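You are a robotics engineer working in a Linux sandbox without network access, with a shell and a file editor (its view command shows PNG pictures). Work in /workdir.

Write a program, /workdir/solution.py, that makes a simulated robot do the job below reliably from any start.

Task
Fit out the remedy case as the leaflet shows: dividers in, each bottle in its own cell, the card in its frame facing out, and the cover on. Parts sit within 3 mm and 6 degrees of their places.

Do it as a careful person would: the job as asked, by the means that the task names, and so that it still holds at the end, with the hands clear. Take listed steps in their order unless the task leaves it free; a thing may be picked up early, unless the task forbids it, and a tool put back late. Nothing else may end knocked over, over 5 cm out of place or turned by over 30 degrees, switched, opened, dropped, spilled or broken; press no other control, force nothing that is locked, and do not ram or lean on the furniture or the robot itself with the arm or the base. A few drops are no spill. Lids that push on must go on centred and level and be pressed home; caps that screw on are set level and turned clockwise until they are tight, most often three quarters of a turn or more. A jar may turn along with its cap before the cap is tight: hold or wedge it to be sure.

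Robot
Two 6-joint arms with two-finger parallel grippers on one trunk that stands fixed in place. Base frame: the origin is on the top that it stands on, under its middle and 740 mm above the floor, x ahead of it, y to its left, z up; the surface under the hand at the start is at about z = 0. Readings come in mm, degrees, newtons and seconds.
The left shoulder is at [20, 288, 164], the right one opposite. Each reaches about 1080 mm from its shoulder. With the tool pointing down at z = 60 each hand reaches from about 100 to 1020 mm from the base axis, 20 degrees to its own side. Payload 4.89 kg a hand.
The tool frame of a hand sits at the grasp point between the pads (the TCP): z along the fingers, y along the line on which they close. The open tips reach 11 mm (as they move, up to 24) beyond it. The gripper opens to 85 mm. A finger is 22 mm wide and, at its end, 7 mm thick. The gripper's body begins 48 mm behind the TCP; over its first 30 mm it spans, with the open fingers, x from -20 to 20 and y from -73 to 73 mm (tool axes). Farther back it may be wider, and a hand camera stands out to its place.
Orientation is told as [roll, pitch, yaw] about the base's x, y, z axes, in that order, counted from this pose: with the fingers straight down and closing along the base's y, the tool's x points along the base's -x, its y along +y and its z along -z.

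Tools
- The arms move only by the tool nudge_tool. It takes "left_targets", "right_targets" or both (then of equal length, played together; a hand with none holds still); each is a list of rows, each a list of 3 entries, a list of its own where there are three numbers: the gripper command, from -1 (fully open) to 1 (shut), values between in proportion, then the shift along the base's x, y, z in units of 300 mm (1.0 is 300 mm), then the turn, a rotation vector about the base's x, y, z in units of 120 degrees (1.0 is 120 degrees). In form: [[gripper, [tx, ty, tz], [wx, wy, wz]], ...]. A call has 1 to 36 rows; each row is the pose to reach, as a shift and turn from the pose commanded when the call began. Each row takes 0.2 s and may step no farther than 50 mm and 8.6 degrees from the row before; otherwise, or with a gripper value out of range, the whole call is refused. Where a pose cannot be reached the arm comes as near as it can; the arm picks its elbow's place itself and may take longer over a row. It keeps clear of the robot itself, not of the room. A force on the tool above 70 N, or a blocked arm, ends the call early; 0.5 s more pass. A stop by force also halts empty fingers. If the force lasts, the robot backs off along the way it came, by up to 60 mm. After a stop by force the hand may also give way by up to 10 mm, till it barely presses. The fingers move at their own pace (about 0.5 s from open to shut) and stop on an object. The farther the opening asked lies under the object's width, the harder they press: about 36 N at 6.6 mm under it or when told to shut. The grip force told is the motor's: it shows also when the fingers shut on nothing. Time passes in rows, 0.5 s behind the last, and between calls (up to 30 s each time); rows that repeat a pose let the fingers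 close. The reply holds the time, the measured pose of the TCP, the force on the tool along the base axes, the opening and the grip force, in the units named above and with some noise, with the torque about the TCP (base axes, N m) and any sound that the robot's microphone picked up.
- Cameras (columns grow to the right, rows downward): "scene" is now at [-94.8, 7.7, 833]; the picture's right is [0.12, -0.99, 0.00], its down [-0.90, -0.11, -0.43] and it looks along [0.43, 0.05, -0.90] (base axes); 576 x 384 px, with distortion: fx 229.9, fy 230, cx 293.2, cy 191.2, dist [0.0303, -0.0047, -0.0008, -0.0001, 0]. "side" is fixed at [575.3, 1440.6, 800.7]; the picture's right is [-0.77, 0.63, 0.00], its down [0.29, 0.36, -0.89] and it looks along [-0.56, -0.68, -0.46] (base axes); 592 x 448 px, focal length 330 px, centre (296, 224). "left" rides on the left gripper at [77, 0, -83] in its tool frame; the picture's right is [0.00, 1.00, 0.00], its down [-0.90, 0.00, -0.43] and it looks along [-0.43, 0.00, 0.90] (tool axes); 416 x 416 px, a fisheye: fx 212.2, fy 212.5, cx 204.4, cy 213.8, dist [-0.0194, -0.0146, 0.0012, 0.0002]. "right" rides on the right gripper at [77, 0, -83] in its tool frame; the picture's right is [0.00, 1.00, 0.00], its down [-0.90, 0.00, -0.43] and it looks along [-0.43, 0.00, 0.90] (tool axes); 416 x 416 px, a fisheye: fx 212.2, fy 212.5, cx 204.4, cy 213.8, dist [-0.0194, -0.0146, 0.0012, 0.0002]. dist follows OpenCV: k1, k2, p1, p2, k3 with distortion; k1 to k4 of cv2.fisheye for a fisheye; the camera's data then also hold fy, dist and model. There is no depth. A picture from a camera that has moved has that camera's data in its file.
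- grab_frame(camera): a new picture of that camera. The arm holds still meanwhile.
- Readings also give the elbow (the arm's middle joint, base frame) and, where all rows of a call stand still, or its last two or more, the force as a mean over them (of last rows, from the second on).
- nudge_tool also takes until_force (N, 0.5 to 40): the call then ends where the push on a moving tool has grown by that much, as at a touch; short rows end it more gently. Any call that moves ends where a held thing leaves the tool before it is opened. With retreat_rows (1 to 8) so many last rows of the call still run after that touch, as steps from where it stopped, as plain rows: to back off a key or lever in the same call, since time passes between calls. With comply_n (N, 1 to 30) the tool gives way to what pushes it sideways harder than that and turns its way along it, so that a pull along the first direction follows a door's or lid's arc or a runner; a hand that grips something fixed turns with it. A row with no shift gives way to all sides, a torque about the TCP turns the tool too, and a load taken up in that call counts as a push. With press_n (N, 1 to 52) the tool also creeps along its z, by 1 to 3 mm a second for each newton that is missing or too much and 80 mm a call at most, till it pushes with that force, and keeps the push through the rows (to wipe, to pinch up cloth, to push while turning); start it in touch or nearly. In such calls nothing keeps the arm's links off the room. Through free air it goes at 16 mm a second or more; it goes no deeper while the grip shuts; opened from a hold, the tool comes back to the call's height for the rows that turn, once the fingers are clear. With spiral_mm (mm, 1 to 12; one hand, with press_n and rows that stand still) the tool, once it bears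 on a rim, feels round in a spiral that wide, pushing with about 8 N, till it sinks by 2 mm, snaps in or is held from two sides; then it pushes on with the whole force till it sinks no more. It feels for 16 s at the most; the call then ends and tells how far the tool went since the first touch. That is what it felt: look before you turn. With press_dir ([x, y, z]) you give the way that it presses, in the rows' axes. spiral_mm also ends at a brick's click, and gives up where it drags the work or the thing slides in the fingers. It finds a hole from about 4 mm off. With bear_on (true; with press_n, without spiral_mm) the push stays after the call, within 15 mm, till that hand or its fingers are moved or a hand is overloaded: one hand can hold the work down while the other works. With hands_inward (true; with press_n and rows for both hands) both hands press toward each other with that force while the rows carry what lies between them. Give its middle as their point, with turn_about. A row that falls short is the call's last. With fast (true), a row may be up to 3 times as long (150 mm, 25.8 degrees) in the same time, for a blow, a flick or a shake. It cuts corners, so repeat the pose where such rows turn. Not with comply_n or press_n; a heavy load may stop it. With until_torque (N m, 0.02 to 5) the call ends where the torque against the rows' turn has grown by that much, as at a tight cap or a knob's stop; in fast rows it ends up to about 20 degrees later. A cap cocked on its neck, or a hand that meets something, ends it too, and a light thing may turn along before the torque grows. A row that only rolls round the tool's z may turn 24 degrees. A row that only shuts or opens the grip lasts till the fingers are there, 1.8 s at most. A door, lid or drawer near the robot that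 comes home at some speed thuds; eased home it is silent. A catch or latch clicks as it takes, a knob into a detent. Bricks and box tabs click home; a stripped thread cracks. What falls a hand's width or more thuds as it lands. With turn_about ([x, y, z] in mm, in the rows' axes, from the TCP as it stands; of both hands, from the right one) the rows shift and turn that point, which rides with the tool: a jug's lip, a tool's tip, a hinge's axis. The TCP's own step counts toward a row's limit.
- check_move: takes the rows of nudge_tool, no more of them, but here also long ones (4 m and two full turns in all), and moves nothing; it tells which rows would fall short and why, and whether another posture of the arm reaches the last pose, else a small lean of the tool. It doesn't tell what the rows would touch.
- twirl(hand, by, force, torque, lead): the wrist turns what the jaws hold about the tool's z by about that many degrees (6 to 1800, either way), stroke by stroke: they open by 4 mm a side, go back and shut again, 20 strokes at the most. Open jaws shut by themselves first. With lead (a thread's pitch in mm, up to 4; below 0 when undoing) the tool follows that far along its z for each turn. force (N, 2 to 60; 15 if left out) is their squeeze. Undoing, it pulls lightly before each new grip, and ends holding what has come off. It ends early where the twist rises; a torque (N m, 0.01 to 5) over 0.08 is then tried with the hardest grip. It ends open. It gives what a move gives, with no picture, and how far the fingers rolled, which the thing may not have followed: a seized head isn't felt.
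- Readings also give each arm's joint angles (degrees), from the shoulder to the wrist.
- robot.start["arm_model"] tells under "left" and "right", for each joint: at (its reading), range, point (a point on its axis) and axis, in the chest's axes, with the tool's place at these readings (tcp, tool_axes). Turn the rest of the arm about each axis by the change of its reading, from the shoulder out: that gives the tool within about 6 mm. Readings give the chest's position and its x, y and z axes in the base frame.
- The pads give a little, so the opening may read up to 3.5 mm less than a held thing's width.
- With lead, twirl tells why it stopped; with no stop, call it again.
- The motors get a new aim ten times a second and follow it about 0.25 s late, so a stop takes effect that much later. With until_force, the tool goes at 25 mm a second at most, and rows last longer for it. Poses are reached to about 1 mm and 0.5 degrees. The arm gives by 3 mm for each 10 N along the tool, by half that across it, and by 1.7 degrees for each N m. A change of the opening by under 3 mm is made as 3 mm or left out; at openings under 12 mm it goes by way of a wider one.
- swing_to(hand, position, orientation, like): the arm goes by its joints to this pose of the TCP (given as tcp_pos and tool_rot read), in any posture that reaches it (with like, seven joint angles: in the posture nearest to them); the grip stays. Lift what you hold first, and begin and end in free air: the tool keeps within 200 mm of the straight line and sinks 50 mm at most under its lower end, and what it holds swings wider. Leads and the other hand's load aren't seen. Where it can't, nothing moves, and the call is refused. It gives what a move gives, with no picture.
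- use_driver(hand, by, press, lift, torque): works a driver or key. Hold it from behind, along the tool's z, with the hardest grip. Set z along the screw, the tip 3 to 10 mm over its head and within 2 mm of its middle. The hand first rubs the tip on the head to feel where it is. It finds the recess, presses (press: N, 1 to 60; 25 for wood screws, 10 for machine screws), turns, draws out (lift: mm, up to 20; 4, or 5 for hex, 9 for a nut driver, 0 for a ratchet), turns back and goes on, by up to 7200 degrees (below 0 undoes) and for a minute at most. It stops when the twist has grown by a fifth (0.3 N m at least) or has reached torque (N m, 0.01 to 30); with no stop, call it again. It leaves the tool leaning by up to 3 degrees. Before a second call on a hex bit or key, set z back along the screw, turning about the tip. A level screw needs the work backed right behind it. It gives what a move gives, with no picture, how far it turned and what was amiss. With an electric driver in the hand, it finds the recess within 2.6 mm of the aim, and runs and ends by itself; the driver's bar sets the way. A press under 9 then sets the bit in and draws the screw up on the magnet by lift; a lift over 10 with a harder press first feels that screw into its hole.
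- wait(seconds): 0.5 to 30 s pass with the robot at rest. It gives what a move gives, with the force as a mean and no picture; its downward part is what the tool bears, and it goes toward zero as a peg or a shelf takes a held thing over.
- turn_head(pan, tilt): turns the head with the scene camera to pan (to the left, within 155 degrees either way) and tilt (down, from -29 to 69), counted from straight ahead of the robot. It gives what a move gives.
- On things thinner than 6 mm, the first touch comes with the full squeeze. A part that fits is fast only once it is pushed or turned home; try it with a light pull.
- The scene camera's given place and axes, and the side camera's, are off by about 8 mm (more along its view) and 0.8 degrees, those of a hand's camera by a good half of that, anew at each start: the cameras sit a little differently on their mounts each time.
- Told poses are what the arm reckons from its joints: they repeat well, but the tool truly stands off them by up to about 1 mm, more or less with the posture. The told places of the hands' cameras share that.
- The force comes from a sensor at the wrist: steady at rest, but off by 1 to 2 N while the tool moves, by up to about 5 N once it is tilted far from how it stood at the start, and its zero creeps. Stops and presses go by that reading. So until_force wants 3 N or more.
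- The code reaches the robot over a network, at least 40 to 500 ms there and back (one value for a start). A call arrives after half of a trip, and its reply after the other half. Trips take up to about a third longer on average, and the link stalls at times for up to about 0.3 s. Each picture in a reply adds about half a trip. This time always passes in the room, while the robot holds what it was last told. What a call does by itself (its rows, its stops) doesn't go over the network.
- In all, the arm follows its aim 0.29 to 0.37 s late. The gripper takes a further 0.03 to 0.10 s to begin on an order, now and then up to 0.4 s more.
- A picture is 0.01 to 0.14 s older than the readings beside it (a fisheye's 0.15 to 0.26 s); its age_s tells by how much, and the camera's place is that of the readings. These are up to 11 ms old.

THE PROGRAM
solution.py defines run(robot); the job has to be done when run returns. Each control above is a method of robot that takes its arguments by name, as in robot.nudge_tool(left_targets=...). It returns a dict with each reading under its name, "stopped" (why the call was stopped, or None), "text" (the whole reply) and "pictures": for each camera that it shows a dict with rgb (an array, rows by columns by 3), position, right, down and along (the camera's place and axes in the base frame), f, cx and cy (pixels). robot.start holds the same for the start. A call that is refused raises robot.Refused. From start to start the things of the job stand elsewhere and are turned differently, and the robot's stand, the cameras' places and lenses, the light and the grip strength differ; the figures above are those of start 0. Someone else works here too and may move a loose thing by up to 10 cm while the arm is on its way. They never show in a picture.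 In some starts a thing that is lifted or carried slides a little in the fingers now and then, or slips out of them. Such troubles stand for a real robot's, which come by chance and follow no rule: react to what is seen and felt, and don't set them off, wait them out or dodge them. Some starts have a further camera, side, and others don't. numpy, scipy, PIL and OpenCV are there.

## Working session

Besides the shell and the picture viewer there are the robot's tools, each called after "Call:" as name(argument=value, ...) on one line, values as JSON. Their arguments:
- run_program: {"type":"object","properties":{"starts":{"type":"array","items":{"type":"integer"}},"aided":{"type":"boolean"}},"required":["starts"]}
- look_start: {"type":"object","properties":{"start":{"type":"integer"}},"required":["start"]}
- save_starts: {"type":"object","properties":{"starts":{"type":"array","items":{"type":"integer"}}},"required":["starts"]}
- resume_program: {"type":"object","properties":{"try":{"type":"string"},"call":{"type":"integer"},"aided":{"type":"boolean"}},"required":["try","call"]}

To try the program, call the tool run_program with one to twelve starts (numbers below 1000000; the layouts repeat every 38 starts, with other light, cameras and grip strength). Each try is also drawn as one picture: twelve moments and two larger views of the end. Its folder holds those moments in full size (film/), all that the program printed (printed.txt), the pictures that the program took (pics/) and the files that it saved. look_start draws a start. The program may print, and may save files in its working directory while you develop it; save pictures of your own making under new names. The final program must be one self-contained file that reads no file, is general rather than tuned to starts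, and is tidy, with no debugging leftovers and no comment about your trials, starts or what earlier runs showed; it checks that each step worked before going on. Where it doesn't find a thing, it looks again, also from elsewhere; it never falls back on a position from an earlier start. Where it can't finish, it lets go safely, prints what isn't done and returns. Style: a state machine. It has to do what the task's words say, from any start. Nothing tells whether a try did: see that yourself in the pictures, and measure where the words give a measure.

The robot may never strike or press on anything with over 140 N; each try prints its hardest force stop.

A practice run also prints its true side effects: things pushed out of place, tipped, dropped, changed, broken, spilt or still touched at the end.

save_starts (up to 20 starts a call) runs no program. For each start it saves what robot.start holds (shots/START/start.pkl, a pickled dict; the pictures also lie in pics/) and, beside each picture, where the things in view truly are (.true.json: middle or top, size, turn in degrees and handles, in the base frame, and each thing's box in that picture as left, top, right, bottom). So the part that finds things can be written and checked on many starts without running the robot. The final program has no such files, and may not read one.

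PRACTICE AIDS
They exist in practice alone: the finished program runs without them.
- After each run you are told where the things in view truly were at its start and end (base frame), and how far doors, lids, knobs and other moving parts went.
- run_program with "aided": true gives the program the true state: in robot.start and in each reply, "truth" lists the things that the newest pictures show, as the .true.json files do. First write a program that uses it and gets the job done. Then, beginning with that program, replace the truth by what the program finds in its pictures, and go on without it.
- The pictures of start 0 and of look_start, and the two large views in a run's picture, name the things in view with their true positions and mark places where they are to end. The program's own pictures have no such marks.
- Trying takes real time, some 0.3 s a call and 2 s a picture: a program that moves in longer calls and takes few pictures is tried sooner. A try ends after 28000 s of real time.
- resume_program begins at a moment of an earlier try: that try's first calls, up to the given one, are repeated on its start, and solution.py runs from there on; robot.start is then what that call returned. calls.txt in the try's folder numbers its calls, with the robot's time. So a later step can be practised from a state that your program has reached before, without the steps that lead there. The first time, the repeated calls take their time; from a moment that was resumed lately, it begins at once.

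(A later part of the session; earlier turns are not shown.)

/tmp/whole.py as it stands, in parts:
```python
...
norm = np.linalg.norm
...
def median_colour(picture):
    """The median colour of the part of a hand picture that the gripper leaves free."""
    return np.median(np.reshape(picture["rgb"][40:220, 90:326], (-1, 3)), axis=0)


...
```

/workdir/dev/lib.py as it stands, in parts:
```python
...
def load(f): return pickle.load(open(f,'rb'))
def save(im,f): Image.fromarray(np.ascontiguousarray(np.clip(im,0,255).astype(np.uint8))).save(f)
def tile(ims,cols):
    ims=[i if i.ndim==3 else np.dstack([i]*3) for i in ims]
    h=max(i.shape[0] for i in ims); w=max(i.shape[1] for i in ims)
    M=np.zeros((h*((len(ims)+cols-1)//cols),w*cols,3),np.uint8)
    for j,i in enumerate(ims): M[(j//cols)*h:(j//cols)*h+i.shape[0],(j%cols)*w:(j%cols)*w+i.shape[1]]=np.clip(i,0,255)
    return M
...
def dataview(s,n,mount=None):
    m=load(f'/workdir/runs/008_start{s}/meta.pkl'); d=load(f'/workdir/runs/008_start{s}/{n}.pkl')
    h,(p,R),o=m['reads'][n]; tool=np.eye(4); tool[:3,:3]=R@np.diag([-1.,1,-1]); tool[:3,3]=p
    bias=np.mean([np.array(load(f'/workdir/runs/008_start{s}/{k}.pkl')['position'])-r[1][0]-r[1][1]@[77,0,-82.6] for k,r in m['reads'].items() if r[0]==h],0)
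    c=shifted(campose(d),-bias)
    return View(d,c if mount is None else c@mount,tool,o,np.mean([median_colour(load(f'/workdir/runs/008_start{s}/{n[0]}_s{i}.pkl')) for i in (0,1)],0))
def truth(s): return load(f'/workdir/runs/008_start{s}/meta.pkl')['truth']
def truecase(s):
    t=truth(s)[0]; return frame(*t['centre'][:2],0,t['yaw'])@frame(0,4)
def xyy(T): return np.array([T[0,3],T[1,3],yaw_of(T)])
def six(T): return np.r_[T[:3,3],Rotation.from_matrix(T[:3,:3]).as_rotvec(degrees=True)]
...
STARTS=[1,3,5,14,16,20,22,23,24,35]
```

```bash
cd /workdir/src; cat > a_head.py <<'E'
"""Fits out the remedy case: dividers, bottles, card and cover.

All seeing is done with the two hand cameras, by fitting models of the parts to the pictures.
Lengths are in mm, angles in degrees, poses are 4 x 4 matrices in the base frame.
"""
import copy
import itertools
from dataclasses import dataclass
from enum import Enum, auto
from functools import cached_property

import cv2
import numpy as np
from numpy.linalg import inv, norm
from scipy import ndimage
from scipy.optimize import least_squares, linear_sum_assignment
from scipy.spatial.transform import Rotation


# ---------------------------------------------------------------- geometry

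def frame(x=0.0, y=0.0, z=0.0, yaw=0.0, pitch=0.0, roll=0.0):
    pose = np.eye(4)
    pose[:3, :3] = Rotation.from_euler("xyz", [roll, pitch, yaw], degrees=True).as_matrix()
    pose[:3, 3] = x, y, z
    return pose


def small_move(step):
    """The pose of a shift (first three numbers) and a rotation vector (last three)."""
    pose = np.eye(4)
    pose[:3, :3] = Rotation.from_rotvec(np.radians(step[3:6])).as_matrix()
    pose[:3, 3] = step[:3]
    return pose


def shifted(pose, shift):
    moved = pose.copy()
    moved[:3, 3] += shift
    return moved


def raised(pose, height):
    return shifted(pose, [0, 0, height])


def apply(pose, points):
    return np.asarray(points, float) @ pose[:3, :3].T + pose[:3, 3]


def turn_between(start, end):
    return Rotation.from_matrix(end[:3, :3] @ start[:3, :3].T).as_rotvec(degrees=True)


def gap_between(start, end):
    return norm(end[:3, 3] - start[:3, 3])


def blend(start, end, share):
    pose = shifted(start, share * (end[:3, 3] - start[:3, 3]))
    pose[:3, :3] = Rotation.from_rotvec(np.radians(share * turn_between(start, end))).as_matrix() @ start[:3, :3]
    return pose


def yaw_of(pose):
    """Heading of a pose, taken from its y axis so that a pitch does not affect it."""
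    return np.degrees(np.arctan2(-pose[0, 1], pose[1, 1]))


def tilt_of(pose):
    return np.degrees(np.arccos(np.clip(pose[2, 2], -1, 1)))


def wrap(angle):
    return (angle + 180) % 360 - 180


def unit(vectors):
    return vectors / (norm(vectors, axis=-1, keepdims=True) + 1e-12)


class Solid:
    """A thing made of boxes: (x0, x1, y0, y1, z0, z1, tone of the top, tone of the sides).

    The tones tell how bright it looks in the picture layer that it is seen by.
    """

    def __init__(self, boxes, layer="pale", background=2.5):
        table = np.array([(*box, 0, 0)[:8] for box in boxes], float)
        self.low = np.minimum(table[:, 0:6:2], table[:, 1:6:2])
        self.high = np.maximum(table[:, 0:6:2], table[:, 1:6:2])
        self.tones, self.layer, self.background = table[:, 6:], layer, background

    def cast(self, origin, rays):
        """For each ray, the multiple of it at which it meets the solid, and the tone there."""
        with np.errstate(divide="ignore", invalid="ignore"):
            first = (self.low - origin).T[:, None] / rays.T[..., None]
            second = (self.high - origin).T[:, None] / rays.T[..., None]
        entries = np.minimum(first, second)
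        enter, leave = entries.max(0), np.maximum(first, second).min(0)
        enter = np.where((enter <= leave) & (enter > 0), enter, np.inf)
        rows, box = np.arange(len(rays)), enter.argmin(1)
        reach, on_side = enter[rows, box], entries[:, rows, box].argmax(0) != 2
        return reach, np.where(np.isfinite(reach), self.tones[box, on_side.astype(int)], self.background)

    def distance(self, points):
        """How far the nearest of the points is from the solid; below zero if it is inside."""
        beyond = np.maximum(self.low.T[:, None] - points.T[..., None], points.T[..., None] - self.high.T[:, None])
        return (norm(np.maximum(beyond, 0), axis=0) + np.minimum(beyond.max(0), 0)).min(initial=np.inf)

    @cached_property
    def edges(self):
        points, directions = [], []
        for low, high, axis in ((low, high, axis) for low, high in zip(self.low, self.high) for axis in range(3)):
            length = high[axis] - low[axis]
            count = max(2 if length > 3 else 1, round(length / 4))
            others = [other for other in range(3) if other != axis]
            for corner in itertools.product(*[(low[other], high[other]) for other in others]):
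                line = np.empty((count, 3))
                line[:, axis], line[:, others] = low[axis] + (np.arange(count) + 0.5) * length / count, corner
                points.append(line)
                directions.append(np.tile(np.eye(3)[axis], (count, 1)))
        return np.concatenate(points), np.concatenate(directions)

    def outline(self, origin):
        """Points along the edges, and the edges' directions."""
        return self.edges


class Lathe:
    """A thing made of cylinders round its z axis: (radius, z0, z1, tone)."""

    def __init__(self, cylinders, layer=None):
        self.radii, self.bottoms, self.tops, self.tones = np.array([(*row, 0)[:4] for row in cylinders], float).T
        self.layer = layer

    def cast(self, origin, rays):
        flat = np.maximum((rays[:, :2] ** 2).sum(1), 1e-12)[:, None]
        nearest = -(rays[:, :2] @ origin[:2])[:, None] / flat
        with np.errstate(divide="ignore", invalid="ignore"):
            half = np.sqrt(nearest ** 2 - (origin[:2] @ origin[:2] - self.radii ** 2) / flat)
            first, second = (self.bottoms - origin[2]) / rays[:, 2:], (self.tops - origin[2]) / rays[:, 2:]
        enter = np.maximum(nearest - half, np.minimum(first, second))
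        leave = np.minimum(nearest + half, np.maximum(first, second))
        enter = np.where((enter <= leave) & (enter > 0), enter, np.inf)
        reach = enter.min(1)
        return reach, np.where(np.isfinite(reach), self.tones[enter.argmin(1)], 0.0)

    def distance(self, points):
        aside = norm(points[:, :2], axis=1)[:, None] - self.radii
        along = np.maximum(self.bottoms - points[:, 2:], points[:, 2:] - self.tops)
        outside = np.hypot(np.maximum(aside, 0), np.maximum(along, 0))
        return (outside + np.minimum(np.maximum(aside, along), 0)).min(initial=np.inf)

    @cached_property
    def edges(self):
        points, directions = [], []
        for radius, bottom, top in zip(self.radii, self.bottoms, self.tops):
            angles = np.linspace(0, 2 * np.pi, 4 * round(radius * 0.6), endpoint=False)
            ring = np.c_[np.cos(angles), np.sin(angles), 0 * angles]
            points += [ring * radius + [0, 0, z] for z in (bottom, top)]
            directions += [np.cross([0, 0, 1], ring)] * 2
        return np.concatenate(points), np.concatenate(directions)

    def outline(self, origin):
        """Points along the rims and along the sides as seen from origin, and their directions."""
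        points, directions = [self.edges[0]], [self.edges[1]]
        bearing, distance = np.arctan2(origin[1], origin[0]), norm(origin[:2])
        for radius, bottom, top in zip(self.radii, self.bottoms, self.tops):
            heights = np.arange(bottom + 1.5, top, 3.0)
            for angle in bearing + np.arccos(min(radius / (distance + 1e-9), 1)) * np.array([-1, 1]):
                points.append(np.outer(heights, [0, 0, 1]) + radius * np.array([np.cos(angle), np.sin(angle), 0]))
                directions.append(np.tile([0.0, 0, 1], (len(heights), 1)))
        return np.concatenate(points), np.concatenate(directions)


def clearance(body, pose, obstacles, enough=30.0):
    """The smallest gap between a body and the obstacles (body, pose), counted up to `enough`."""
    own = apply(pose, body.edges[0])
    gap = enough
    for other, other_pose in obstacles:
        theirs = apply(other_pose, other.edges[0])
        low, high = np.maximum(own.min(0), theirs.min(0)) - gap, np.minimum(own.max(0), theirs.max(0)) + gap
        if (low < high).all():
            near_own, near_theirs = (points[((points > low) & (points < high)).all(1)] for points in (own, theirs))
            gap = min(gap, other.distance(apply(inv(other_pose), near_own)), body.distance(apply(inv(pose), near_theirs)))
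        if gap < 0:
            break
    return gap


E
cat > b_parts.py <<'E'
# ---------------------------------------------------------------- the parts

PALE, WALNUT, BRASS, SHADOW = (5.0, 4.0), (2.0, 1.0), (4.5, 3.5), (0.5, 0.5)
FLOOR_Z, WALL_Z, LINER_Z = 8.0, 40.0, 48.0
LONG_SLOTS, SHORT_SLOTS = (22.0, -22.0), (0.0, 44.0, -44.0)
LONG, SHORT, DIVIDER_HEIGHT = 179.0, 135.0, 32.0
CARD_WIDTH, CARD_HEIGHT = 60.0, 42.0
FRAME_Y, FRAME_FLOOR_Z, FRAME_TOP_Z = -77.7, 4.0, 37.5
COVER_HEIGHT, KNOB_TOP = 80.0, 102.0
RACK_Z, RACK_PITCH = 6.0, 36.0

DARK, BULB, WHITE, LABEL, COLLAR = 0.0, 0.2, 0.5, 4.0, 5.0
PROFILES = {
    "dropper": [(16.7, 3.5, 44, LABEL), (16.7, 44, 50, DARK), (12, 50, 60, DARK), (11.6, 60, 74.5, COLLAR),
                (5.5, 74.5, 103, BULB)],
    "spray": [(15.7, 3.5, 50.5, LABEL), (15.7, 50.5, 55, DARK), (11, 55, 62, DARK), (11.1, 62, 75, COLLAR),
              (8, 75, 93, WHITE)],
    "pill": [(17.1, 3.5, 43, LABEL), (17.1, 43, 47, DARK), (12, 47, 54, DARK), (13.1, 54, 69, COLLAR)],
}
# The leaflet's rows from the back to the front, each from left to right.
ROWS = [("dropper", ("red", "yellow", "blue", "green")),
        ("spray", ("green", "yellow", "red", "blue")),
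        ("pill", ("blue", "green", "yellow", "red"))]
COLOURS = ROWS[0][1]


def between_slots(end, slots, width):
    """The stretches from -end to end that remain when slots of that width are cut out."""
    cuts = [-end] + [slot + side * width / 2 for slot in sorted(slots) for side in (-1, 1)] + [end]
    return list(zip(cuts[::2], cuts[1::2]))


def moved_boxes(boxes, place):
    """The boxes at a place that is turned by a multiple of 90 degrees."""
    return [(*apply(place, np.reshape(box[:6], (3, 2)).T).T.round(6).ravel(), *box[6:]) for box in boxes]


def case_boxes():
    """The case: x to the right and y to the back as seen from its card frame, z up from the table."""
    boxes = [(-96, 96, -74, 74, 0, FLOOR_Z, 1.5, 1.0), (-33, 33, -74, -76.2, 2, FRAME_TOP_Z, *BRASS)]
    for side in (-1, 1):
        boxes += [(-96, 96, side * 68, side * 74, 0, WALL_Z, *WALNUT),
                  (side * 90, side * 96, -74, 74, 0, WALL_Z, *WALNUT),
                  (side * 31, side * 33, -74, -81, 2, FRAME_TOP_Z, *BRASS),
                  (side * 25, side * 33, -79.2, -81, 2, FRAME_TOP_Z, *BRASS),
                  (-89, 89, side * 64.1, side * 68, FLOOR_Z, WALL_Z - 0.5, *SHADOW),
                  (side * 86.1, side * 90, -67, 67, FLOOR_Z, WALL_Z - 0.5, *SHADOW)]
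        for z0, z1, width, trim in ((FLOOR_Z, WALL_Z, 4.6, 0.0), (WALL_Z, LINER_Z, 5.4, 0.5)):
            boxes += [(x0, x1, side * 64, side * (68 - trim), z0, z1, *PALE)
                      for x0, x1 in between_slots(90 - trim, SHORT_SLOTS, width)]
            boxes += [(side * 86, side * (90 - trim), y0, y1, z0, z1, *PALE)
                      for y0, y1 in between_slots(68 - trim, LONG_SLOTS, width)]
    return boxes


def divider_boxes(length):
    """A divider: x along it, z up from its lower edge."""
    middle, tones = DIVIDER_HEIGHT / 2, (5.5, 4.0)
    if length == LONG:
        return [(-length / 2, length / 2, -2, 2, 0, middle, 3.5, 4.0)] + [
            (x0, x1, -2, 2, middle, DIVIDER_HEIGHT, *tones) for x0, x1 in between_slots(length / 2, SHORT_SLOTS, 5.4)]
    return [(-length / 2, length / 2, -2, 2, middle, DIVIDER_HEIGHT, *tones)] + [
        (x0, x1, -2, 2, 0, middle, *tones) for x0, x1 in between_slots(length / 2, LONG_SLOTS, 4.6)]


CASE_BODY = Solid([(-96, 96, -74, 74, 0, FLOOR_Z), (-33, 33, -74, -81, 0, FRAME_TOP_Z)] + [
    box for side in (-1, 1) for box in (
        (-96, 96, side * 64, side * 74, 0, WALL_Z), (side * 86, side * 96, -74, 74, 0, WALL_Z),
        (-90, 90, side * 64, side * 68, 0, LINER_Z), (side * 86, side * 90, -68, 68, 0, LINER_Z))])
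# The rack: y runs from the card to the long dividers.
RACK_BOXES = [(-50, 50, -120, 84, 0, RACK_Z, 2.6, 2.0), (16, 28, -120, 84, RACK_Z, 16, 3.0, 2.0),
              (-16, -28, -120, 84, RACK_Z, 16, 3.0, 2.0)]
RACK_BODY = Solid(RACK_BOXES)
# The leaflet's board: its foot lies along y at the origin, and it leans toward +x.
LEAFLET_LEAN, LEAFLET_WIDTH = 28.0, 426.0
LEAFLET_BODY = Solid([(0, 40, -LEAFLET_WIDTH / 2 - 8, LEAFLET_WIDTH / 2 + 8, 0, 380)])

ANY_YAW = tuple(range(0, 360, 15))


@dataclass(eq=False)
class Part:
    name: str
    kind: str
    looks: list                 # models by which it is seen
    body: object                # model by which it is kept clear of
    home: np.ndarray            # its place in the case's frame
    tips_z: float               # how high above its foot the finger tips take it
    width: float                # its width there
    grip_yaws: tuple            # from where it can be taken
    home_yaws: tuple            # how it may be turned at its place
    boxes: list = None
    in_rack: np.ndarray = None  # its place in the rack's frame
    pose: np.ndarray = None
    fitted: bool = False
    tries: int = 0

    @property
    def is_bottle(self):
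        return self.kind in PROFILES

    @property
    def colour(self):
        return self.looks[0].layer


def make_parts():
    """The parts in the leaflet's order."""
    parts = []
    homes = [frame(0, y, FLOOR_Z) for y in LONG_SLOTS] + [frame(x, 0, FLOOR_Z, 90) for x in SHORT_SLOTS]
    for index, home in enumerate(homes):
        boxes = divider_boxes(LONG if index < 2 else SHORT)
        name = f"long divider {index + 1}" if index < 2 else f"short divider {index - 1}"
        parts.append(Part(name, "divider", [Solid(boxes)], Solid(boxes), home, 17, 4, (0, 180), (0, 180),
                          boxes, frame(0, RACK_PITCH * (2 - index), RACK_Z)))
    for row, (kind, colours) in enumerate(ROWS):
        radius, collar_z = next(cylinder[:2] for cylinder in PROFILES[kind] if cylinder[3] == COLLAR)
        for column, colour in enumerate(colours):
            body = Lathe(PROFILES[kind], colour)
            home = frame(44 * column - 66, 44 - 44 * row, FLOOR_Z)
            parts.append(Part(f"{colour} {kind} bottle", kind, [body], body, home, collar_z + 1, 2 * radius, ANY_YAW, ANY_YAW))
    # The card has its print toward -y.
    boxes = [(-CARD_WIDTH / 2, CARD_WIDTH / 2, -1, 1, 0, CARD_HEIGHT, 5.5, 5.0)]
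    parts.append(Part("card", "card", [Solid(boxes)], Solid(boxes), frame(0, FRAME_Y, FRAME_FLOOR_Z), 30, 2,
                      (0, 180), (0,), boxes, frame(0, -3 * RACK_PITCH, RACK_Z)))
    box = (-96, 96, -74, 74, 0, COVER_HEIGHT)
    looks = [Solid([(*box, 2.5, 0.5)]), Solid([(*box, 3.0, 3.0)], "walnut", 0.0),
             Lathe([(12.5, KNOB_TOP - 3, KNOB_TOP, COLLAR)], "yellow")]
    parts.append(Part("cover", "cover", looks, Solid([box, (-12, 12, -12, 12, 0, KNOB_TOP)]), frame(0, 0, WALL_Z),
                      85, 25, tuple(range(0, 360, 30)), (0, 180)))
    return parts


E
cat > c_gripper.py <<'E'
# ---------------------------------------------------------------- the gripper

# A hand's pose is that of its TCP with z up along the wrist, x away from the camera and y along
# the line on which the fingers close; with no yaw, pitch or roll the fingers point straight down.
CAMERA_PLACE = np.array([-77.0, 0.0, 82.6])
WRIST_HEIGHT = 242.0
FULLY_OPEN = 85.0


def tip_depth(opening):
    """How far the finger tips reach beyond the TCP."""
    return float(np.interp(opening, [0, 20, 42, 64, 85], [24, 24, 22, 18, 11]))


def finger_boxes(opening):
    half, tip = opening / 2, -tip_depth(opening)
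    boxes = [(-22, 22, -42, 42, 53, 90)]
    for side in (-1, 1):
        boxes += [(-11, 11, side * half, side * (half + 6.5), tip, tip + 10),
                  (-11, 11, side * half, side * (half + 11.5), tip + 10, tip + 42),
                  (-20, 20, side * (half + 4), side * (half + 31), tip + 42, tip + 66),
                  (-20, 20, side * min(half + 4, 14), side * (61 + half / 3), tip + 66, 85)]
    return boxes


def hand_body(opening):
    """The fingers with the camera and the wrist."""
    return Solid(finger_boxes(opening) + [(-98, -20, -22, 22, 66, 125), (-42, 42, -42, 42, 85, 280)])


def finger_screen(opening):
    """What the fingers hide from the camera."""
    screen = Solid(finger_boxes(opening))
    screen.low, screen.high = screen.low - 1.5, screen.high + 1.5
    return screen


E
cat > d_vision.py <<'E'
# ---------------------------------------------------------------- seeing

WORK_X, WORK_Y = (-30.0, 700.0), (-520.0, 640.0)


def on_work_area(point):
    return WORK_X[0] < point[0] < WORK_X[1] and WORK_Y[0] < point[1] < WORK_Y[1]


def ramp(values, start, end):
    return np.clip((values - start) / (end - start), 0, 1)


def colour_layers(rgb, table_colour):
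    """Splits a picture into layers by colour, with the wooden table as the reference for the light."""
    red, green, blue = np.moveaxis(rgb * np.float32([1.0, 0.75, 0.55] / table_colour), -1, 0)
    most, least = np.maximum.reduce([red, green, blue]), np.minimum.reduce([red, green, blue])
    excess = {"red": red - 1.8 * green - 0.2,
              "yellow": np.minimum(2.1 * green - blue - 1.2 * red, 3.0 * (red - 0.8 * green)),
              "green": 2.0 * np.minimum(green - 1.15 * red, green - 1.15 * blue),
              "blue": np.minimum(blue - 1.3 * red, 2.5 * (blue - green))}
    layers = {name: 0.7 * np.maximum(values, 0) for name, values in excess.items()}
    layers.update({"is " + name: ramp((values - 0.05) / (most + 0.3), 0.0, 0.12) for name, values in excess.items()})
    layers["is white"] = ramp(least, 0.6, 1.1) * ramp(least / (most + 0.01), 0.6, 0.75)
    layers["is dark"] = ramp(most, 0.9, 0.5)
    layers["pale"] = np.sqrt(np.maximum(0.62 * red + 0.72 * green - 0.3 * blue, 0) + 0.05)
    redness = (red - green) / (red + green + 0.1) - 0.5 * (green - blue) / (green + blue + 0.1)
    layers["walnut"] = cv2.GaussianBlur(5 * np.clip(redness, 0.03, 0.15), None, 1.0)
    return layers


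class View:
    """One picture of a hand camera. `camera` is its pose: x right, y down, z along the view."""

    def __init__(self, picture, camera, screens, table_colour):
        self.rgb = np.asarray(picture["rgb"], np.float32)
        self.focal = np.array([picture["f"], picture.get("fy", picture["f"])], float)
        self.centre = np.array([picture["cx"], picture["cy"]], float)
        self.distortion = np.array(picture["dist"], float)
        self.camera, self.screens = camera, screens
        self.layers = colour_layers(self.rgb, table_colour)

    @property
    def origin(self):
        return self.camera[:3, 3]

    def behind(self, screens):
        """The same view, knowing of further things (body, pose) that may hide others."""
        view = copy.copy(self)
        view.screens = self.screens + screens
        return view

    def lens(self, angle):
        return np.polyval(np.r_[self.distortion[::-1], 1], angle ** 2)

    def project(self, points, camera=None):
        camera = self.camera if camera is None else camera
        local = (np.asarray(points, float) - camera[:3, 3]) @ camera[:3, :3]
        radius = np.hypot(local[..., 0], local[..., 1]) + 1e-9
        angle = np.minimum(np.arctan2(radius, local[..., 2]), 1.4)
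        return local[..., :2] * (angle * self.lens(angle) / radius)[..., None] * self.focal + self.centre

    def rays(self, pixels):
        plane = (np.asarray(pixels, float) - self.centre) / self.focal
        angle = bent = np.minimum(norm(plane, axis=-1), 1.2)
        for _ in range(6):
            angle = bent / self.lens(angle)
        local = np.concatenate([unit(plane) * np.sin(angle)[..., None], np.cos(angle)[..., None]], -1)
        return local @ self.camera[:3, :3].T

    def on_plane(self, pixels, z):
        rays = self.rays(pixels)
        return self.origin + rays * ((z - self.origin[2]) / np.minimum(rays[..., 2], -1e-3))[..., None]

    def sample(self, layer, pixels):
        grid = np.float32(pixels).reshape(-1, pixels.shape[-2], 2)
        values = cv2.remap(self.layers[layer], grid, None, cv2.INTER_CUBIC, borderMode=cv2.BORDER_REPLICATE)
        return values.reshape(pixels.shape[:-1])

    def shows(self, points):
        """Which points lie inside the picture with nothing known in front of them."""
        pixels = self.project(points)
        seen = (norm(pixels - self.centre, axis=1) < 218) & (pixels > 5).all(1)
        seen &= (pixels < np.array(self.rgb.shape[1::-1]) - 6).all(1)
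        for body, pose in self.screens:
            back = inv(pose)
            origin = apply(back, self.origin)
            seen[seen] = body.cast(origin, apply(back, points[seen]) - origin)[0] > 0.99
        return seen

    def from_above(self, layer, z, xs, ys):
        """A layer laid out on the level plane at height z, and where it is valid."""
        points = np.stack(np.broadcast_arrays(xs[None, :], ys[:, None], z), -1)
        coarse = points[::3, ::3]
        seen = self.shows(coarse.reshape(-1, 3)).reshape(coarse.shape[:2])
        return self.sample(layer, self.project(points)), cv2.resize(np.float32(seen), points.shape[1::-1]) > 0.99

    def mean_over(self, layer, points):
        """The mean of a layer over those of the points that are in view, and their share."""
        seen = self.shows(points)
        return float(self.sample(layer, self.project(points)) @ seen / (seen.sum() + 1e-9)), seen.mean()


def match_edges(view, model, pose, search):
    """Looks for a model's outlines within `search` pixels of where they should appear.

    Gives the model's points, the pixels found, the normals in the picture and the edges' strengths.
    """
    origin = apply(inv(pose), view.origin)
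    points, directions = model.outline(origin)
    rays = points - origin
    keep = (model.cast(origin, rays)[0] > 0.995) & (norm(np.cross(unit(rays), directions), axis=1) > 0.25)
    keep[keep] = view.shows(apply(pose, points[keep]))
    points, directions, rays = points[keep], directions[keep], rays[keep]
    aside = unit(np.cross(rays, directions)) * 0.003 * norm(rays, axis=1, keepdims=True)
    (reach_a, tone_a), (reach_b, tone_b) = model.cast(origin, rays + aside), model.cast(origin, rays - aside)
    keep = (abs(tone_a - tone_b) >= 1.5) & (np.minimum(reach_a, reach_b) < 1.05)
    if not keep.any():
        return np.empty((0, 3)), np.empty((0, 2)), np.empty((0, 2)), np.empty(0)
    points, directions, to_bright = points[keep], directions[keep], (aside * np.sign(tone_a - tone_b)[:, None])[keep]
    pixels = view.project(apply(pose, points))
    tangents = unit(view.project(apply(pose, points + directions * 0.1)) - pixels)
    normals = tangents[:, ::-1] * [1, -1]
    normals *= np.sign(((view.project(apply(pose, points + to_bright)) - pixels) * normals).sum(1))[:, None]
    distinct = np.unique(np.round(np.c_[pixels / 2, normals]), axis=0, return_index=True)[1]
    points, pixels, tangents, normals = points[distinct], pixels[distinct], tangents[distinct], normals[distinct]

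    steps = np.arange(-search - 1.5, search + 1.51, 0.25)
    lines = pixels[:, None] + steps[None, :, None] * normals[:, None]
    profile = np.mean([view.sample(model.layer, lines + side * tangents[:, None]) for side in (-1, 0, 1)], 0)
    slope = 4 * ndimage.gaussian_filter1d(profile, 2.5, axis=1, order=1, mode="nearest")
    inner = slope[:, 1:-1]
    is_peak = (inner >= slope[:, :-2]) & (inner > slope[:, 2:]) & (abs(steps[1:-1]) <= search)
    best = (is_peak * inner * np.exp(-0.5 * (steps[1:-1] / search) ** 2)).argmax(1)
    rows = np.arange(len(points))
    before, peak, after = slope[rows, best], slope[rows, best + 1], slope[rows, best + 2]
    offset = steps[best + 1] + 0.25 * np.clip((after - before) / (4 * peak - 2 * before - 2 * after + 1e-9), -1, 1)
    return points, pixels + offset[:, None] * normals, normals, np.maximum(peak, 0) * is_peak[rows, best]


@dataclass
class Fit:
    pose: np.ndarray
    quality: float       # the share of the outline that was found
    count: int           # the number of points on the outline that are in view
    mount: np.ndarray    # the correction of the camera's place on the hand

    @property
    def merit(self):
        return self.quality * self.count / (self.count + 15)


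ON_TABLE = (30, 30, 0, 0, 0, 20)


def fit_model(views, models, pose, freedom=ON_TABLE, searches=(6, 3, 2), mount_freedom=(0,) * 6):
    """Moves a thing until the outlines of its models agree with the pictures.

    `freedom` tells how far the pose may be off along and about its own axes, `mount_freedom` the
    same for the camera on the hand. The last unknown is how much bright areas spread in a picture.
    """
    spread = np.r_[freedom, mount_freedom, 0.5]
    free, values = spread > 0, np.zeros(13)
    for search in searches:
        matches = []
        for view, model in itertools.product(views, models):
            corrected = view.behind([])
            corrected.camera = view.camera @ small_move(values[6:12])
            matches.append((view, *match_edges(corrected, model, pose @ small_move(values), search)))
        strengths = np.concatenate([match[4] for match in matches])
        if len(strengths) < 8:
            return Fit(pose, 0.0, len(strengths), np.eye(4))

        def misses(guess):
            values[free] = guess
            moved, mount = pose @ small_move(values), small_move(values[6:12])
            return values[12] + np.concatenate([
                ((view.project(apply(moved, points), view.camera @ mount) - found) * normals).sum(1)
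                for view, points, found, normals, _ in matches])

        def costs(guess):
            miss, scale = misses(guess), max(search / 5, 0.5)
            softened = np.sign(miss) * scale * np.sqrt(np.log1p((miss / scale) ** 2))
            return np.r_[softened * np.clip(strengths / 0.06, 0, 1), guess / spread[free]]

        miss = misses(least_squares(costs, values[free], max_nfev=12).x)
    quality = float(np.mean((abs(miss) < 1.0) * np.clip(strengths / 0.04, 0, 1)))
    return Fit(pose @ small_move(values), quality, len(miss), small_move(values[6:12]))


def best_fit(views, models, guesses, freedom=ON_TABLE, searches=(6, 3, 2)):
    fits = [fit_model(views, models, guess, freedom, searches) for guess in guesses]
    return max(fits, key=lambda fit: fit.merit, default=Fit(None, 0.0, 0, np.eye(4)))


def guess_by_bars(views, bars, z, count, yaws=range(0, 360, 3)):
    """Poses at which bright level bars (x0, x1, y0, y1) at height z match the pictures best."""
    cell = 2.5
    origins = np.array([view.origin for view in views])
    xs, ys = (np.arange(max(low - 100, centres.min() - 330), min(high + 100, centres.max() + 330), cell)
              for (low, high), centres in zip((WORK_X, WORK_Y), origins.T))
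    total, weights = np.zeros((2, len(ys), len(xs)), np.float32)
    for view in views:
        plane, seen = view.from_above("pale", z, xs, ys)
        ridges = np.tanh((cv2.GaussianBlur(plane, None, 0.8) - cv2.GaussianBlur(plane, None, 3.5)) / 0.08)
        offset = np.hypot(xs[None, :] - view.origin[0], ys[:, None] - view.origin[1])
        weight = np.float32(seen / (1 + (offset / 200) ** 4))
        total, weights = total + ridges * weight, weights + weight
    ridges = total / (weights + 0.03)
    half = int(np.abs(bars).max() * 1.42 / cell) + 1
    dots = np.concatenate([np.linspace([x0, y0, 0], [x1, y1, 0], 80) for x0, x1, y0, y1 in bars])
    found = []
    for yaw in yaws:
        pattern = np.zeros((2 * half + 1, 2 * half + 1), np.float32)
        columns, rows = (np.round(apply(frame(yaw=yaw), dots)[:, :2] / cell).astype(int) + half).T
        pattern[rows, columns] = 1
        scores = cv2.filter2D(ridges, -1, pattern / pattern.sum(), borderType=cv2.BORDER_CONSTANT)
        row, column = np.unravel_index(scores.argmax(), scores.shape)
        found.append((scores[row, column], xs[column], ys[row], yaw))
    chosen = []
    for _, x, y, yaw in sorted(found, reverse=True):
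        if all(np.hypot(x - other[0], y - other[1]) > 15 or abs(wrap(yaw - other[2])) > 12 for other in chosen):
            chosen.append((x, y, yaw))
    return [frame(x, y, 0, yaw) for x, y, yaw in chosen[:count]]


def grid_points(xs, ys, zs):
    return np.array(list(itertools.product(xs, ys, zs)), float)


def find_case(views, model):
    ring = [(-88, 88, side * 66, side * 66) for side in (-1, 1)] + [(side * 88, side * 88, -66, 66) for side in (-1, 1)]
    return best_fit(views, [model], guess_by_bars(views, ring, LINER_Z - 4, 3, range(0, 180, 3)))


def frame_side(views, pose):
    """Of the case's pose and its half turn, the one that has the brass frame at its front."""
    points = grid_points(range(-32, 33, 2), (-75, -76.5, -78), (FRAME_TOP_Z,))
    return max((pose, pose @ frame(yaw=180)),
               key=lambda side: sum(np.prod(view.mean_over("is yellow", apply(side, points))) for view in views))


def find_cover(views, cover, z=0.0):
    """Looks for the cover under each yellow spot that could be its knob."""
    knobs = []
    for view in views:
        for centre in blob_centres(view, "yellow", least_area=25):
            place = view.on_plane(centre, z + KNOB_TOP - 2)
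            if on_work_area(place) and all(norm(place - other) > 8 for other in knobs):
                knobs.append(place)
    inside = grid_points(range(-88, 89, 16), range(-66, 67, 12), (COVER_HEIGHT,))
    ring = np.concatenate([np.linspace([-96, side * 74, 0], [96, side * 74, 0], 30) for side in (-1, 1)]
                          + [np.linspace([side * 96, -74, 0], [side * 96, 74, 0], 24) for side in (-1, 1)])

    def contrast(pose):
        points = [apply(pose, shape) for shape in (inside, ring * 0.93 + inside[0] * [0, 0, 1], ring * 1.07 + inside[0] * [0, 0, 1])]
        total = 0.0
        for view in views:
            (middle, share), (within, _), (beyond, _) = (view.mean_over("walnut", shape) for shape in points)
            total += share * (middle + 2 * (within - beyond))
        return total

    knobs.sort(key=lambda place: -contrast(frame(*place[:2], z)))
    guesses = [frame(*place[:2], z, yaw) for place in knobs[:3] for yaw in range(0, 180, 6)]
    return best_fit(views, cover.looks, sorted(guesses, key=contrast)[-3:])


def find_leaflet(views):
    """The pose of the leaflet's board, by the white along its foot and its sides."""
    def border(inset):
        half = LEAFLET_WIDTH / 2 - inset
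        corners = [(0, -half, 150), (0, -half, inset), (0, half, inset), (0, half, 150)]
        return np.concatenate([np.linspace(start, end, 12) for start, end in zip(corners, corners[1:])])

    places = grid_points(range(440, 760, 8), range(-400, 500, 15), (0,))
    scores = np.zeros(len(places))
    for view, (inset, sign) in itertools.product(views, ((10, 1), (-10, -1))):
        points = places[:, None] + apply(frame(pitch=LEAFLET_LEAN), border(inset))
        scores += sign * view.sample("is white", view.project(points)).sum(1)
    return frame(*places[scores.argmax()], pitch=LEAFLET_LEAN)


def blob_centres(view, colour, least_area=5):
    mask = np.uint8(view.layers["is " + colour] > 0.6)
    _, _, stats, centres = cv2.connectedComponentsWithStats(mask)
    return [centre for centre, area in zip(centres[1:], stats[1:, cv2.CC_STAT_AREA]) if area >= least_area]


def match_bottle(view, body, pose, reach):
    """Compares a drawing of a bottle with the picture, shifted by up to `reach` pixels.

    Gives the agreement (about 1 at most), the number of pixels compared and the best shift.
    """
    corners = view.project(apply(pose, grid_points((-18, 18), (-18, 18), (0, body.tops.max()))))
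    low = np.maximum(corners.min(0).astype(int) - 3, reach)
    high = np.minimum(corners.max(0).astype(int) + 4, np.array(view.rgb.shape[1::-1]) - reach)
    if (high - low < 6).any():
        return 0.0, 0, np.zeros(2)
    pixels = np.stack(np.meshgrid(np.arange(low[0], high[0]), np.arange(low[1], high[1])), -1)
    rays = view.rays(pixels.reshape(-1, 2))
    distance, tone = body.cast(apply(inv(pose), view.origin), rays @ pose[:3, :3])
    hit = np.isfinite(distance)
    seen = hit.copy()
    seen[hit] = view.shows(view.origin + rays[hit] * distance[hit, None])
    if seen.sum() < max(25, 0.35 * hit.sum()):
        return 0.0, 0, np.zeros(2)
    hit, seen, tone = (values.reshape(pixels.shape[:2]) for values in (hit, seen, tone))
    window = np.s_[low[1] - reach:high[1] + reach, low[0] - reach:high[0] + reach]
    tinted, white, dark = (view.layers["is " + name][window] for name in (body.layer, "white", "dark"))
    regions = [(seen & (tone == COLLAR), 2 * tinted - 1),
               (seen & (tone == LABEL), 2 * np.maximum(tinted, 0.85 * white) - 1),
               (seen & (tone == DARK), dark * (1 - tinted) - 0.7 * tinted - white),
               (seen & (tone == BULB), 2.5 * (dark * (1.5 - tinted) - 0.5 - 0.5 * white)),
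               (seen & (tone == WHITE), 1.5 * (2 * white - 1)),
               (ndimage.binary_dilation(hit, iterations=3) & ~ndimage.binary_dilation(hit), -tinted)]
    scores = sum(cv2.matchTemplate(layer, np.float32(mask), cv2.TM_CCORR) for mask, layer in regions)
    row, column = np.unravel_index(scores.argmax(), scores.shape)
    return float(scores[row, column] / seen.sum()), int(seen.sum()), np.array([column, row]) - reach


def slide_bottle(view, body, pose, reaches=(10, 4, 2)):
    """Slides a bottle over the table to where it matches the picture best."""
    agreement = 0.0
    for reach in reaches:
        agreement, area, shift = match_bottle(view, body, pose, reach)
        if not area:
            break
        middle = apply(pose, [0, 0, 45])
        pose = shifted(pose, view.on_plane(view.project(middle) + shift, middle[2]) - middle)
    return agreement, pose


def spot_bottles(views, colour, allowed):
    """Finds the bottles of a colour that stand on the table at allowed places: {kind: pose}."""
    bodies = {kind: Lathe(profile, colour) for kind, profile in PROFILES.items()}
    guesses = []
    for view in views:
        for centre, z in itertools.product(blob_centres(view, colour), (25, 68)):
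            place = view.on_plane(centre, z)
            if not allowed(place) or norm(place[:2] - view.origin[:2]) > 280:
                continue
            for kind, body in bodies.items():
                if not any(kind == other_kind and norm(place[:2] - other[:2, 3]) < 6 for other_kind, other in guesses):
                    agreement, pose = slide_bottle(view, body, frame(*place[:2]), (8, 3))
                    if agreement > 0.25 and allowed(pose[:3, 3]):
                        guesses.append((kind, pose))
    rated = []
    for kind, pose in guesses:
        near = [view for view in views if norm(pose[:2, 3] - view.origin[:2]) < 330]
        agreements, areas = np.array([match_bottle(view, bodies[kind], pose, 1)[:2] for view in near] + [(0, 0)]).T
        rated.append((np.maximum(agreements, 0) ** 2 @ areas / (areas.sum() + 150) ** 0.5, kind, pose))
    sites = []
    for rating, kind, pose in sorted(rated, key=lambda entry: -entry[0]):
        site = next((site for site in sites if gap_between(site["centre"], pose) < 30), None)
        if site is None:
            sites.append(site := {"centre": pose})
        site.setdefault(kind, (rating, pose))
    kinds = list(bodies)
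    ratings = np.array([[site.get(kind, (0,))[0] for site in sites] for kind in kinds])
    pairs = zip(*linear_sum_assignment(ratings, maximize=True))
    return {kinds[row]: sites[column][kinds[row]][1] for row, column in pairs if ratings[row, column] > 2}


E
cd ../dev; python3 - <<'E'
s=open('lib.py').read()
s=s.replace("return View(d,c if mount is None else c@mount,tool,o,np.mean([median_colour(load(f'/workdir/runs/008_start{s}/{n[0]}_s{i}.pkl')) for i in (0,1)],0))",
"return View(d,c if mount is None else c@mount,[(finger_screen(o),tool)],np.mean([np.median(load(f'/workdir/runs/008_start{s}/{n[0]}_s{i}.pkl')['rgb'][40:220,90:326].reshape(-1,3),0) for i in (0,1)],0))")
open('lib.py','w').write(s)
E
cat > t19.py <<'E'
from lib import *
M=load('mounts.pkl'); ims=[]; parts=make_parts(); cover=parts[-1]; case=Solid(case_boxes())
for s in STARTS:
    vs=[dataview(s,n,M[s,n[0]]) for n in ('L_s0','L_s1','L_s2','R_s0','R_s1')]
    t=time.time(); f=find_cover(vs,cover); print(s,xyy(f.pose),'%.2f %.1fs'%(f.quality,time.time()-t),end=' ')
    for v in (vs[1],vs[2],vs[4],dataview(s,'L_leaf',M[s,'L'])):
        g=fit_model([v],cover.looks,f.pose,searches=(3,2)); print(six(inv(f.pose)@g.pose)[[0,1,5]],'%.2f'%g.quality,end=' ')
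    t=time.time(); print('leaf',find_leaflet(vs)[:2,3],'%.1fs'%(time.time()-t),end=' ')
    cv=[dataview(s,f'L_c{i}',M[s,'L']) for i in range(3)]; P=fit_model(cv,[case],truecase(s)).pose
    points = grid_points(range(-32, 33, 2), (-75, -76.5, -78), (FRAME_TOP_Z,))
    print([round(sum(np.prod(view.mean_over("is yellow", apply(side, points))) for view in cv),2) for side in (P,P@frame(yaw=180))])
E
python3 t19.py
```

```text
1 [439.53 176.86  92.09] 0.47 1.7s [-2.11 -1.58 -0.38] 0.52 [ 0.28 -0.37 -0.14] 0.63 [0.72 0.16 0.56] 0.60 [ 1.02  1.93 -0.64] 0.67 leaf [536. 185.] 0.1s [np.float64(0.01), np.float64(0.0)]
3 [308.67  93.91 109.8 ] 0.13 1.6s [ 4.67  3.13 -1.3 ] 0.12 [ 1.17 -6.13 -3.57] 0.07 [ 0.16 -0.17 -0.43] 0.15 [-2.71  1.99 -1.33] 0.14 leaf [584. 155.] 0.1s [np.float64(0.01), np.float64(0.0)]
5 [498.67  51.47  90.18] 0.67 1.5s [-0.78  0.25  0.1 ] 0.78 [-0.27  0.13  0.2 ] 0.55 [-0.23 -0.44 -0.38] 0.72 [-0.77 -0.08  0.36] 0.54 leaf [592.  35.] 0.1s [np.float64(0.39), np.float64(0.0)]
14 [413.38   7.06  66.5 ] 0.14 1.4s [-0.02  3.52 -2.07] 0.16 [-0.02 -0.24 -0.85] 0.28 [0.55 1.26 1.7 ] 0.12 [ 5.47  0.5  -0.19] 0.21 leaf [592. 170.] 0.1s [np.float64(0.07), np.float64(0.0)]
16 [496.28  40.55 165.64] 0.24 1.4s [-0.79  0.17 -0.59] 0.30 [ 0.93  0.97 -1.85] 0.23 [ 1.56 -2.1  -2.63] 0.24 [ 0.78  0.97 -1.22] 0.26 leaf [600.  20.] 0.1s [np.float64(0.02), np.float64(0.0)]
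20 [325.34  58.37  72.79] 0.16 1.3s [ 1.96 -1.09  0.3 ] 0.14 [ 0.17 -0.39  2.21] 0.32 [-4.51 -1.53 -1.23] 0.13 [6.71 2.89 1.52] 0.26 leaf [592. 140.] 0.1s [np.float64(0.07), np.float64(-0.0)]
22 [475.84  82.53  90.07] 0.67 1.6s [-0.52  0.2   0.18] 0.77 [ 0.72 -0.08 -0.3 ] 0.56 [-0.17 -0.66  0.08] 0.67 [ 1.35  0.44 -0.2 ] 0.59 leaf [576. 110.] 0.1s [np.float64(0.05), np.float64(0.0)]
23 [363.1   28.93  66.44] 0.20 1.7s [-0.16  0.38  1.2 ] 0.26 [-3.2  -1.24  1.58] 0.18 [-0.2   0.72 -1.42] 0.16 [-2.14 -2.55 -1.79] 0.21 leaf [592. 140.] 0.1s [np.float64(1.06), np.float64(0.0)]
24 [494.82 -66.49 159.47] 0.24 1.6s [-2.36  0.1  -0.45] 0.26 [ 1.3   0.3  -1.05] 0.18 [-0.26 -0.06  1.79] 0.28 [ 1.4   1.16 -2.06] 0.24 leaf [592. -55.] 0.1s [np.float64(0.0), np.float64(0.0)]
35 [480.22  39.39 101.62] 0.63 1.8s [1.92 0.78 0.45] 0.72 [0.87 1.78 1.22] 0.46 [-0.17 -0.15 -0.05] 0.81 [-0.44  1.95 -0.57] 0.40 leaf [592.  35.] 0.1s [np.float64(0.12), np.float64(0.0)]
```

```bash
cd /workdir/dev; cat > t20.py <<'E'
from lib import *
M=load('mounts.pkl'); ims=[]; case=Solid(case_boxes())
for s in STARTS:
    cv=[dataview(s,f'L_c{i}',M[s,'L']) for i in range(3)]; P=fit_model(cv,[case],truecase(s)).pose
    print(s,[round(fit_model(cv,[case],side,searches=(2,)).quality,3) for side in (P,P@frame(yaw=180))])
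for s in (3,14,16,20,24):
    vs=[dataview(s,n,M[s,n[0]]) for n in ('L_s0','L_s1','L_s2','R_s0','R_s1')]
    xs,ys=np.arange(300,650,1.5),np.arange(-220,300,1.5)
    row=[]
    for lay,z,k in (('walnut',80,330),('is yellow',100,255),('pale',80,170)):
        A=[v.from_above(lay,z,xs,ys) for v in vs]
        row.append((sum(a*b for a,b in A)/(sum(b*1. for a,b in A)+1e-3)*k).T[::-1,::-1])
    row.append((vs[2].from_above('is yellow',100,xs,ys)[0]*255).T[::-1,::-1])
    ims+=row
save(tile(ims,4),'../v/a.png')
E
python3 t20.py
```

```text
1 [0.958, 0.903]
3 [0.95, 0.909]
5 [0.954, 0.92]
14 [0.961, 0.926]
16 [0.946, 0.917]
20 [0.951, 0.917]
22 [0.96, 0.922]
23 [0.952, 0.913]
24 [0.949, 0.888]
35 [0.951, 0.915]
```

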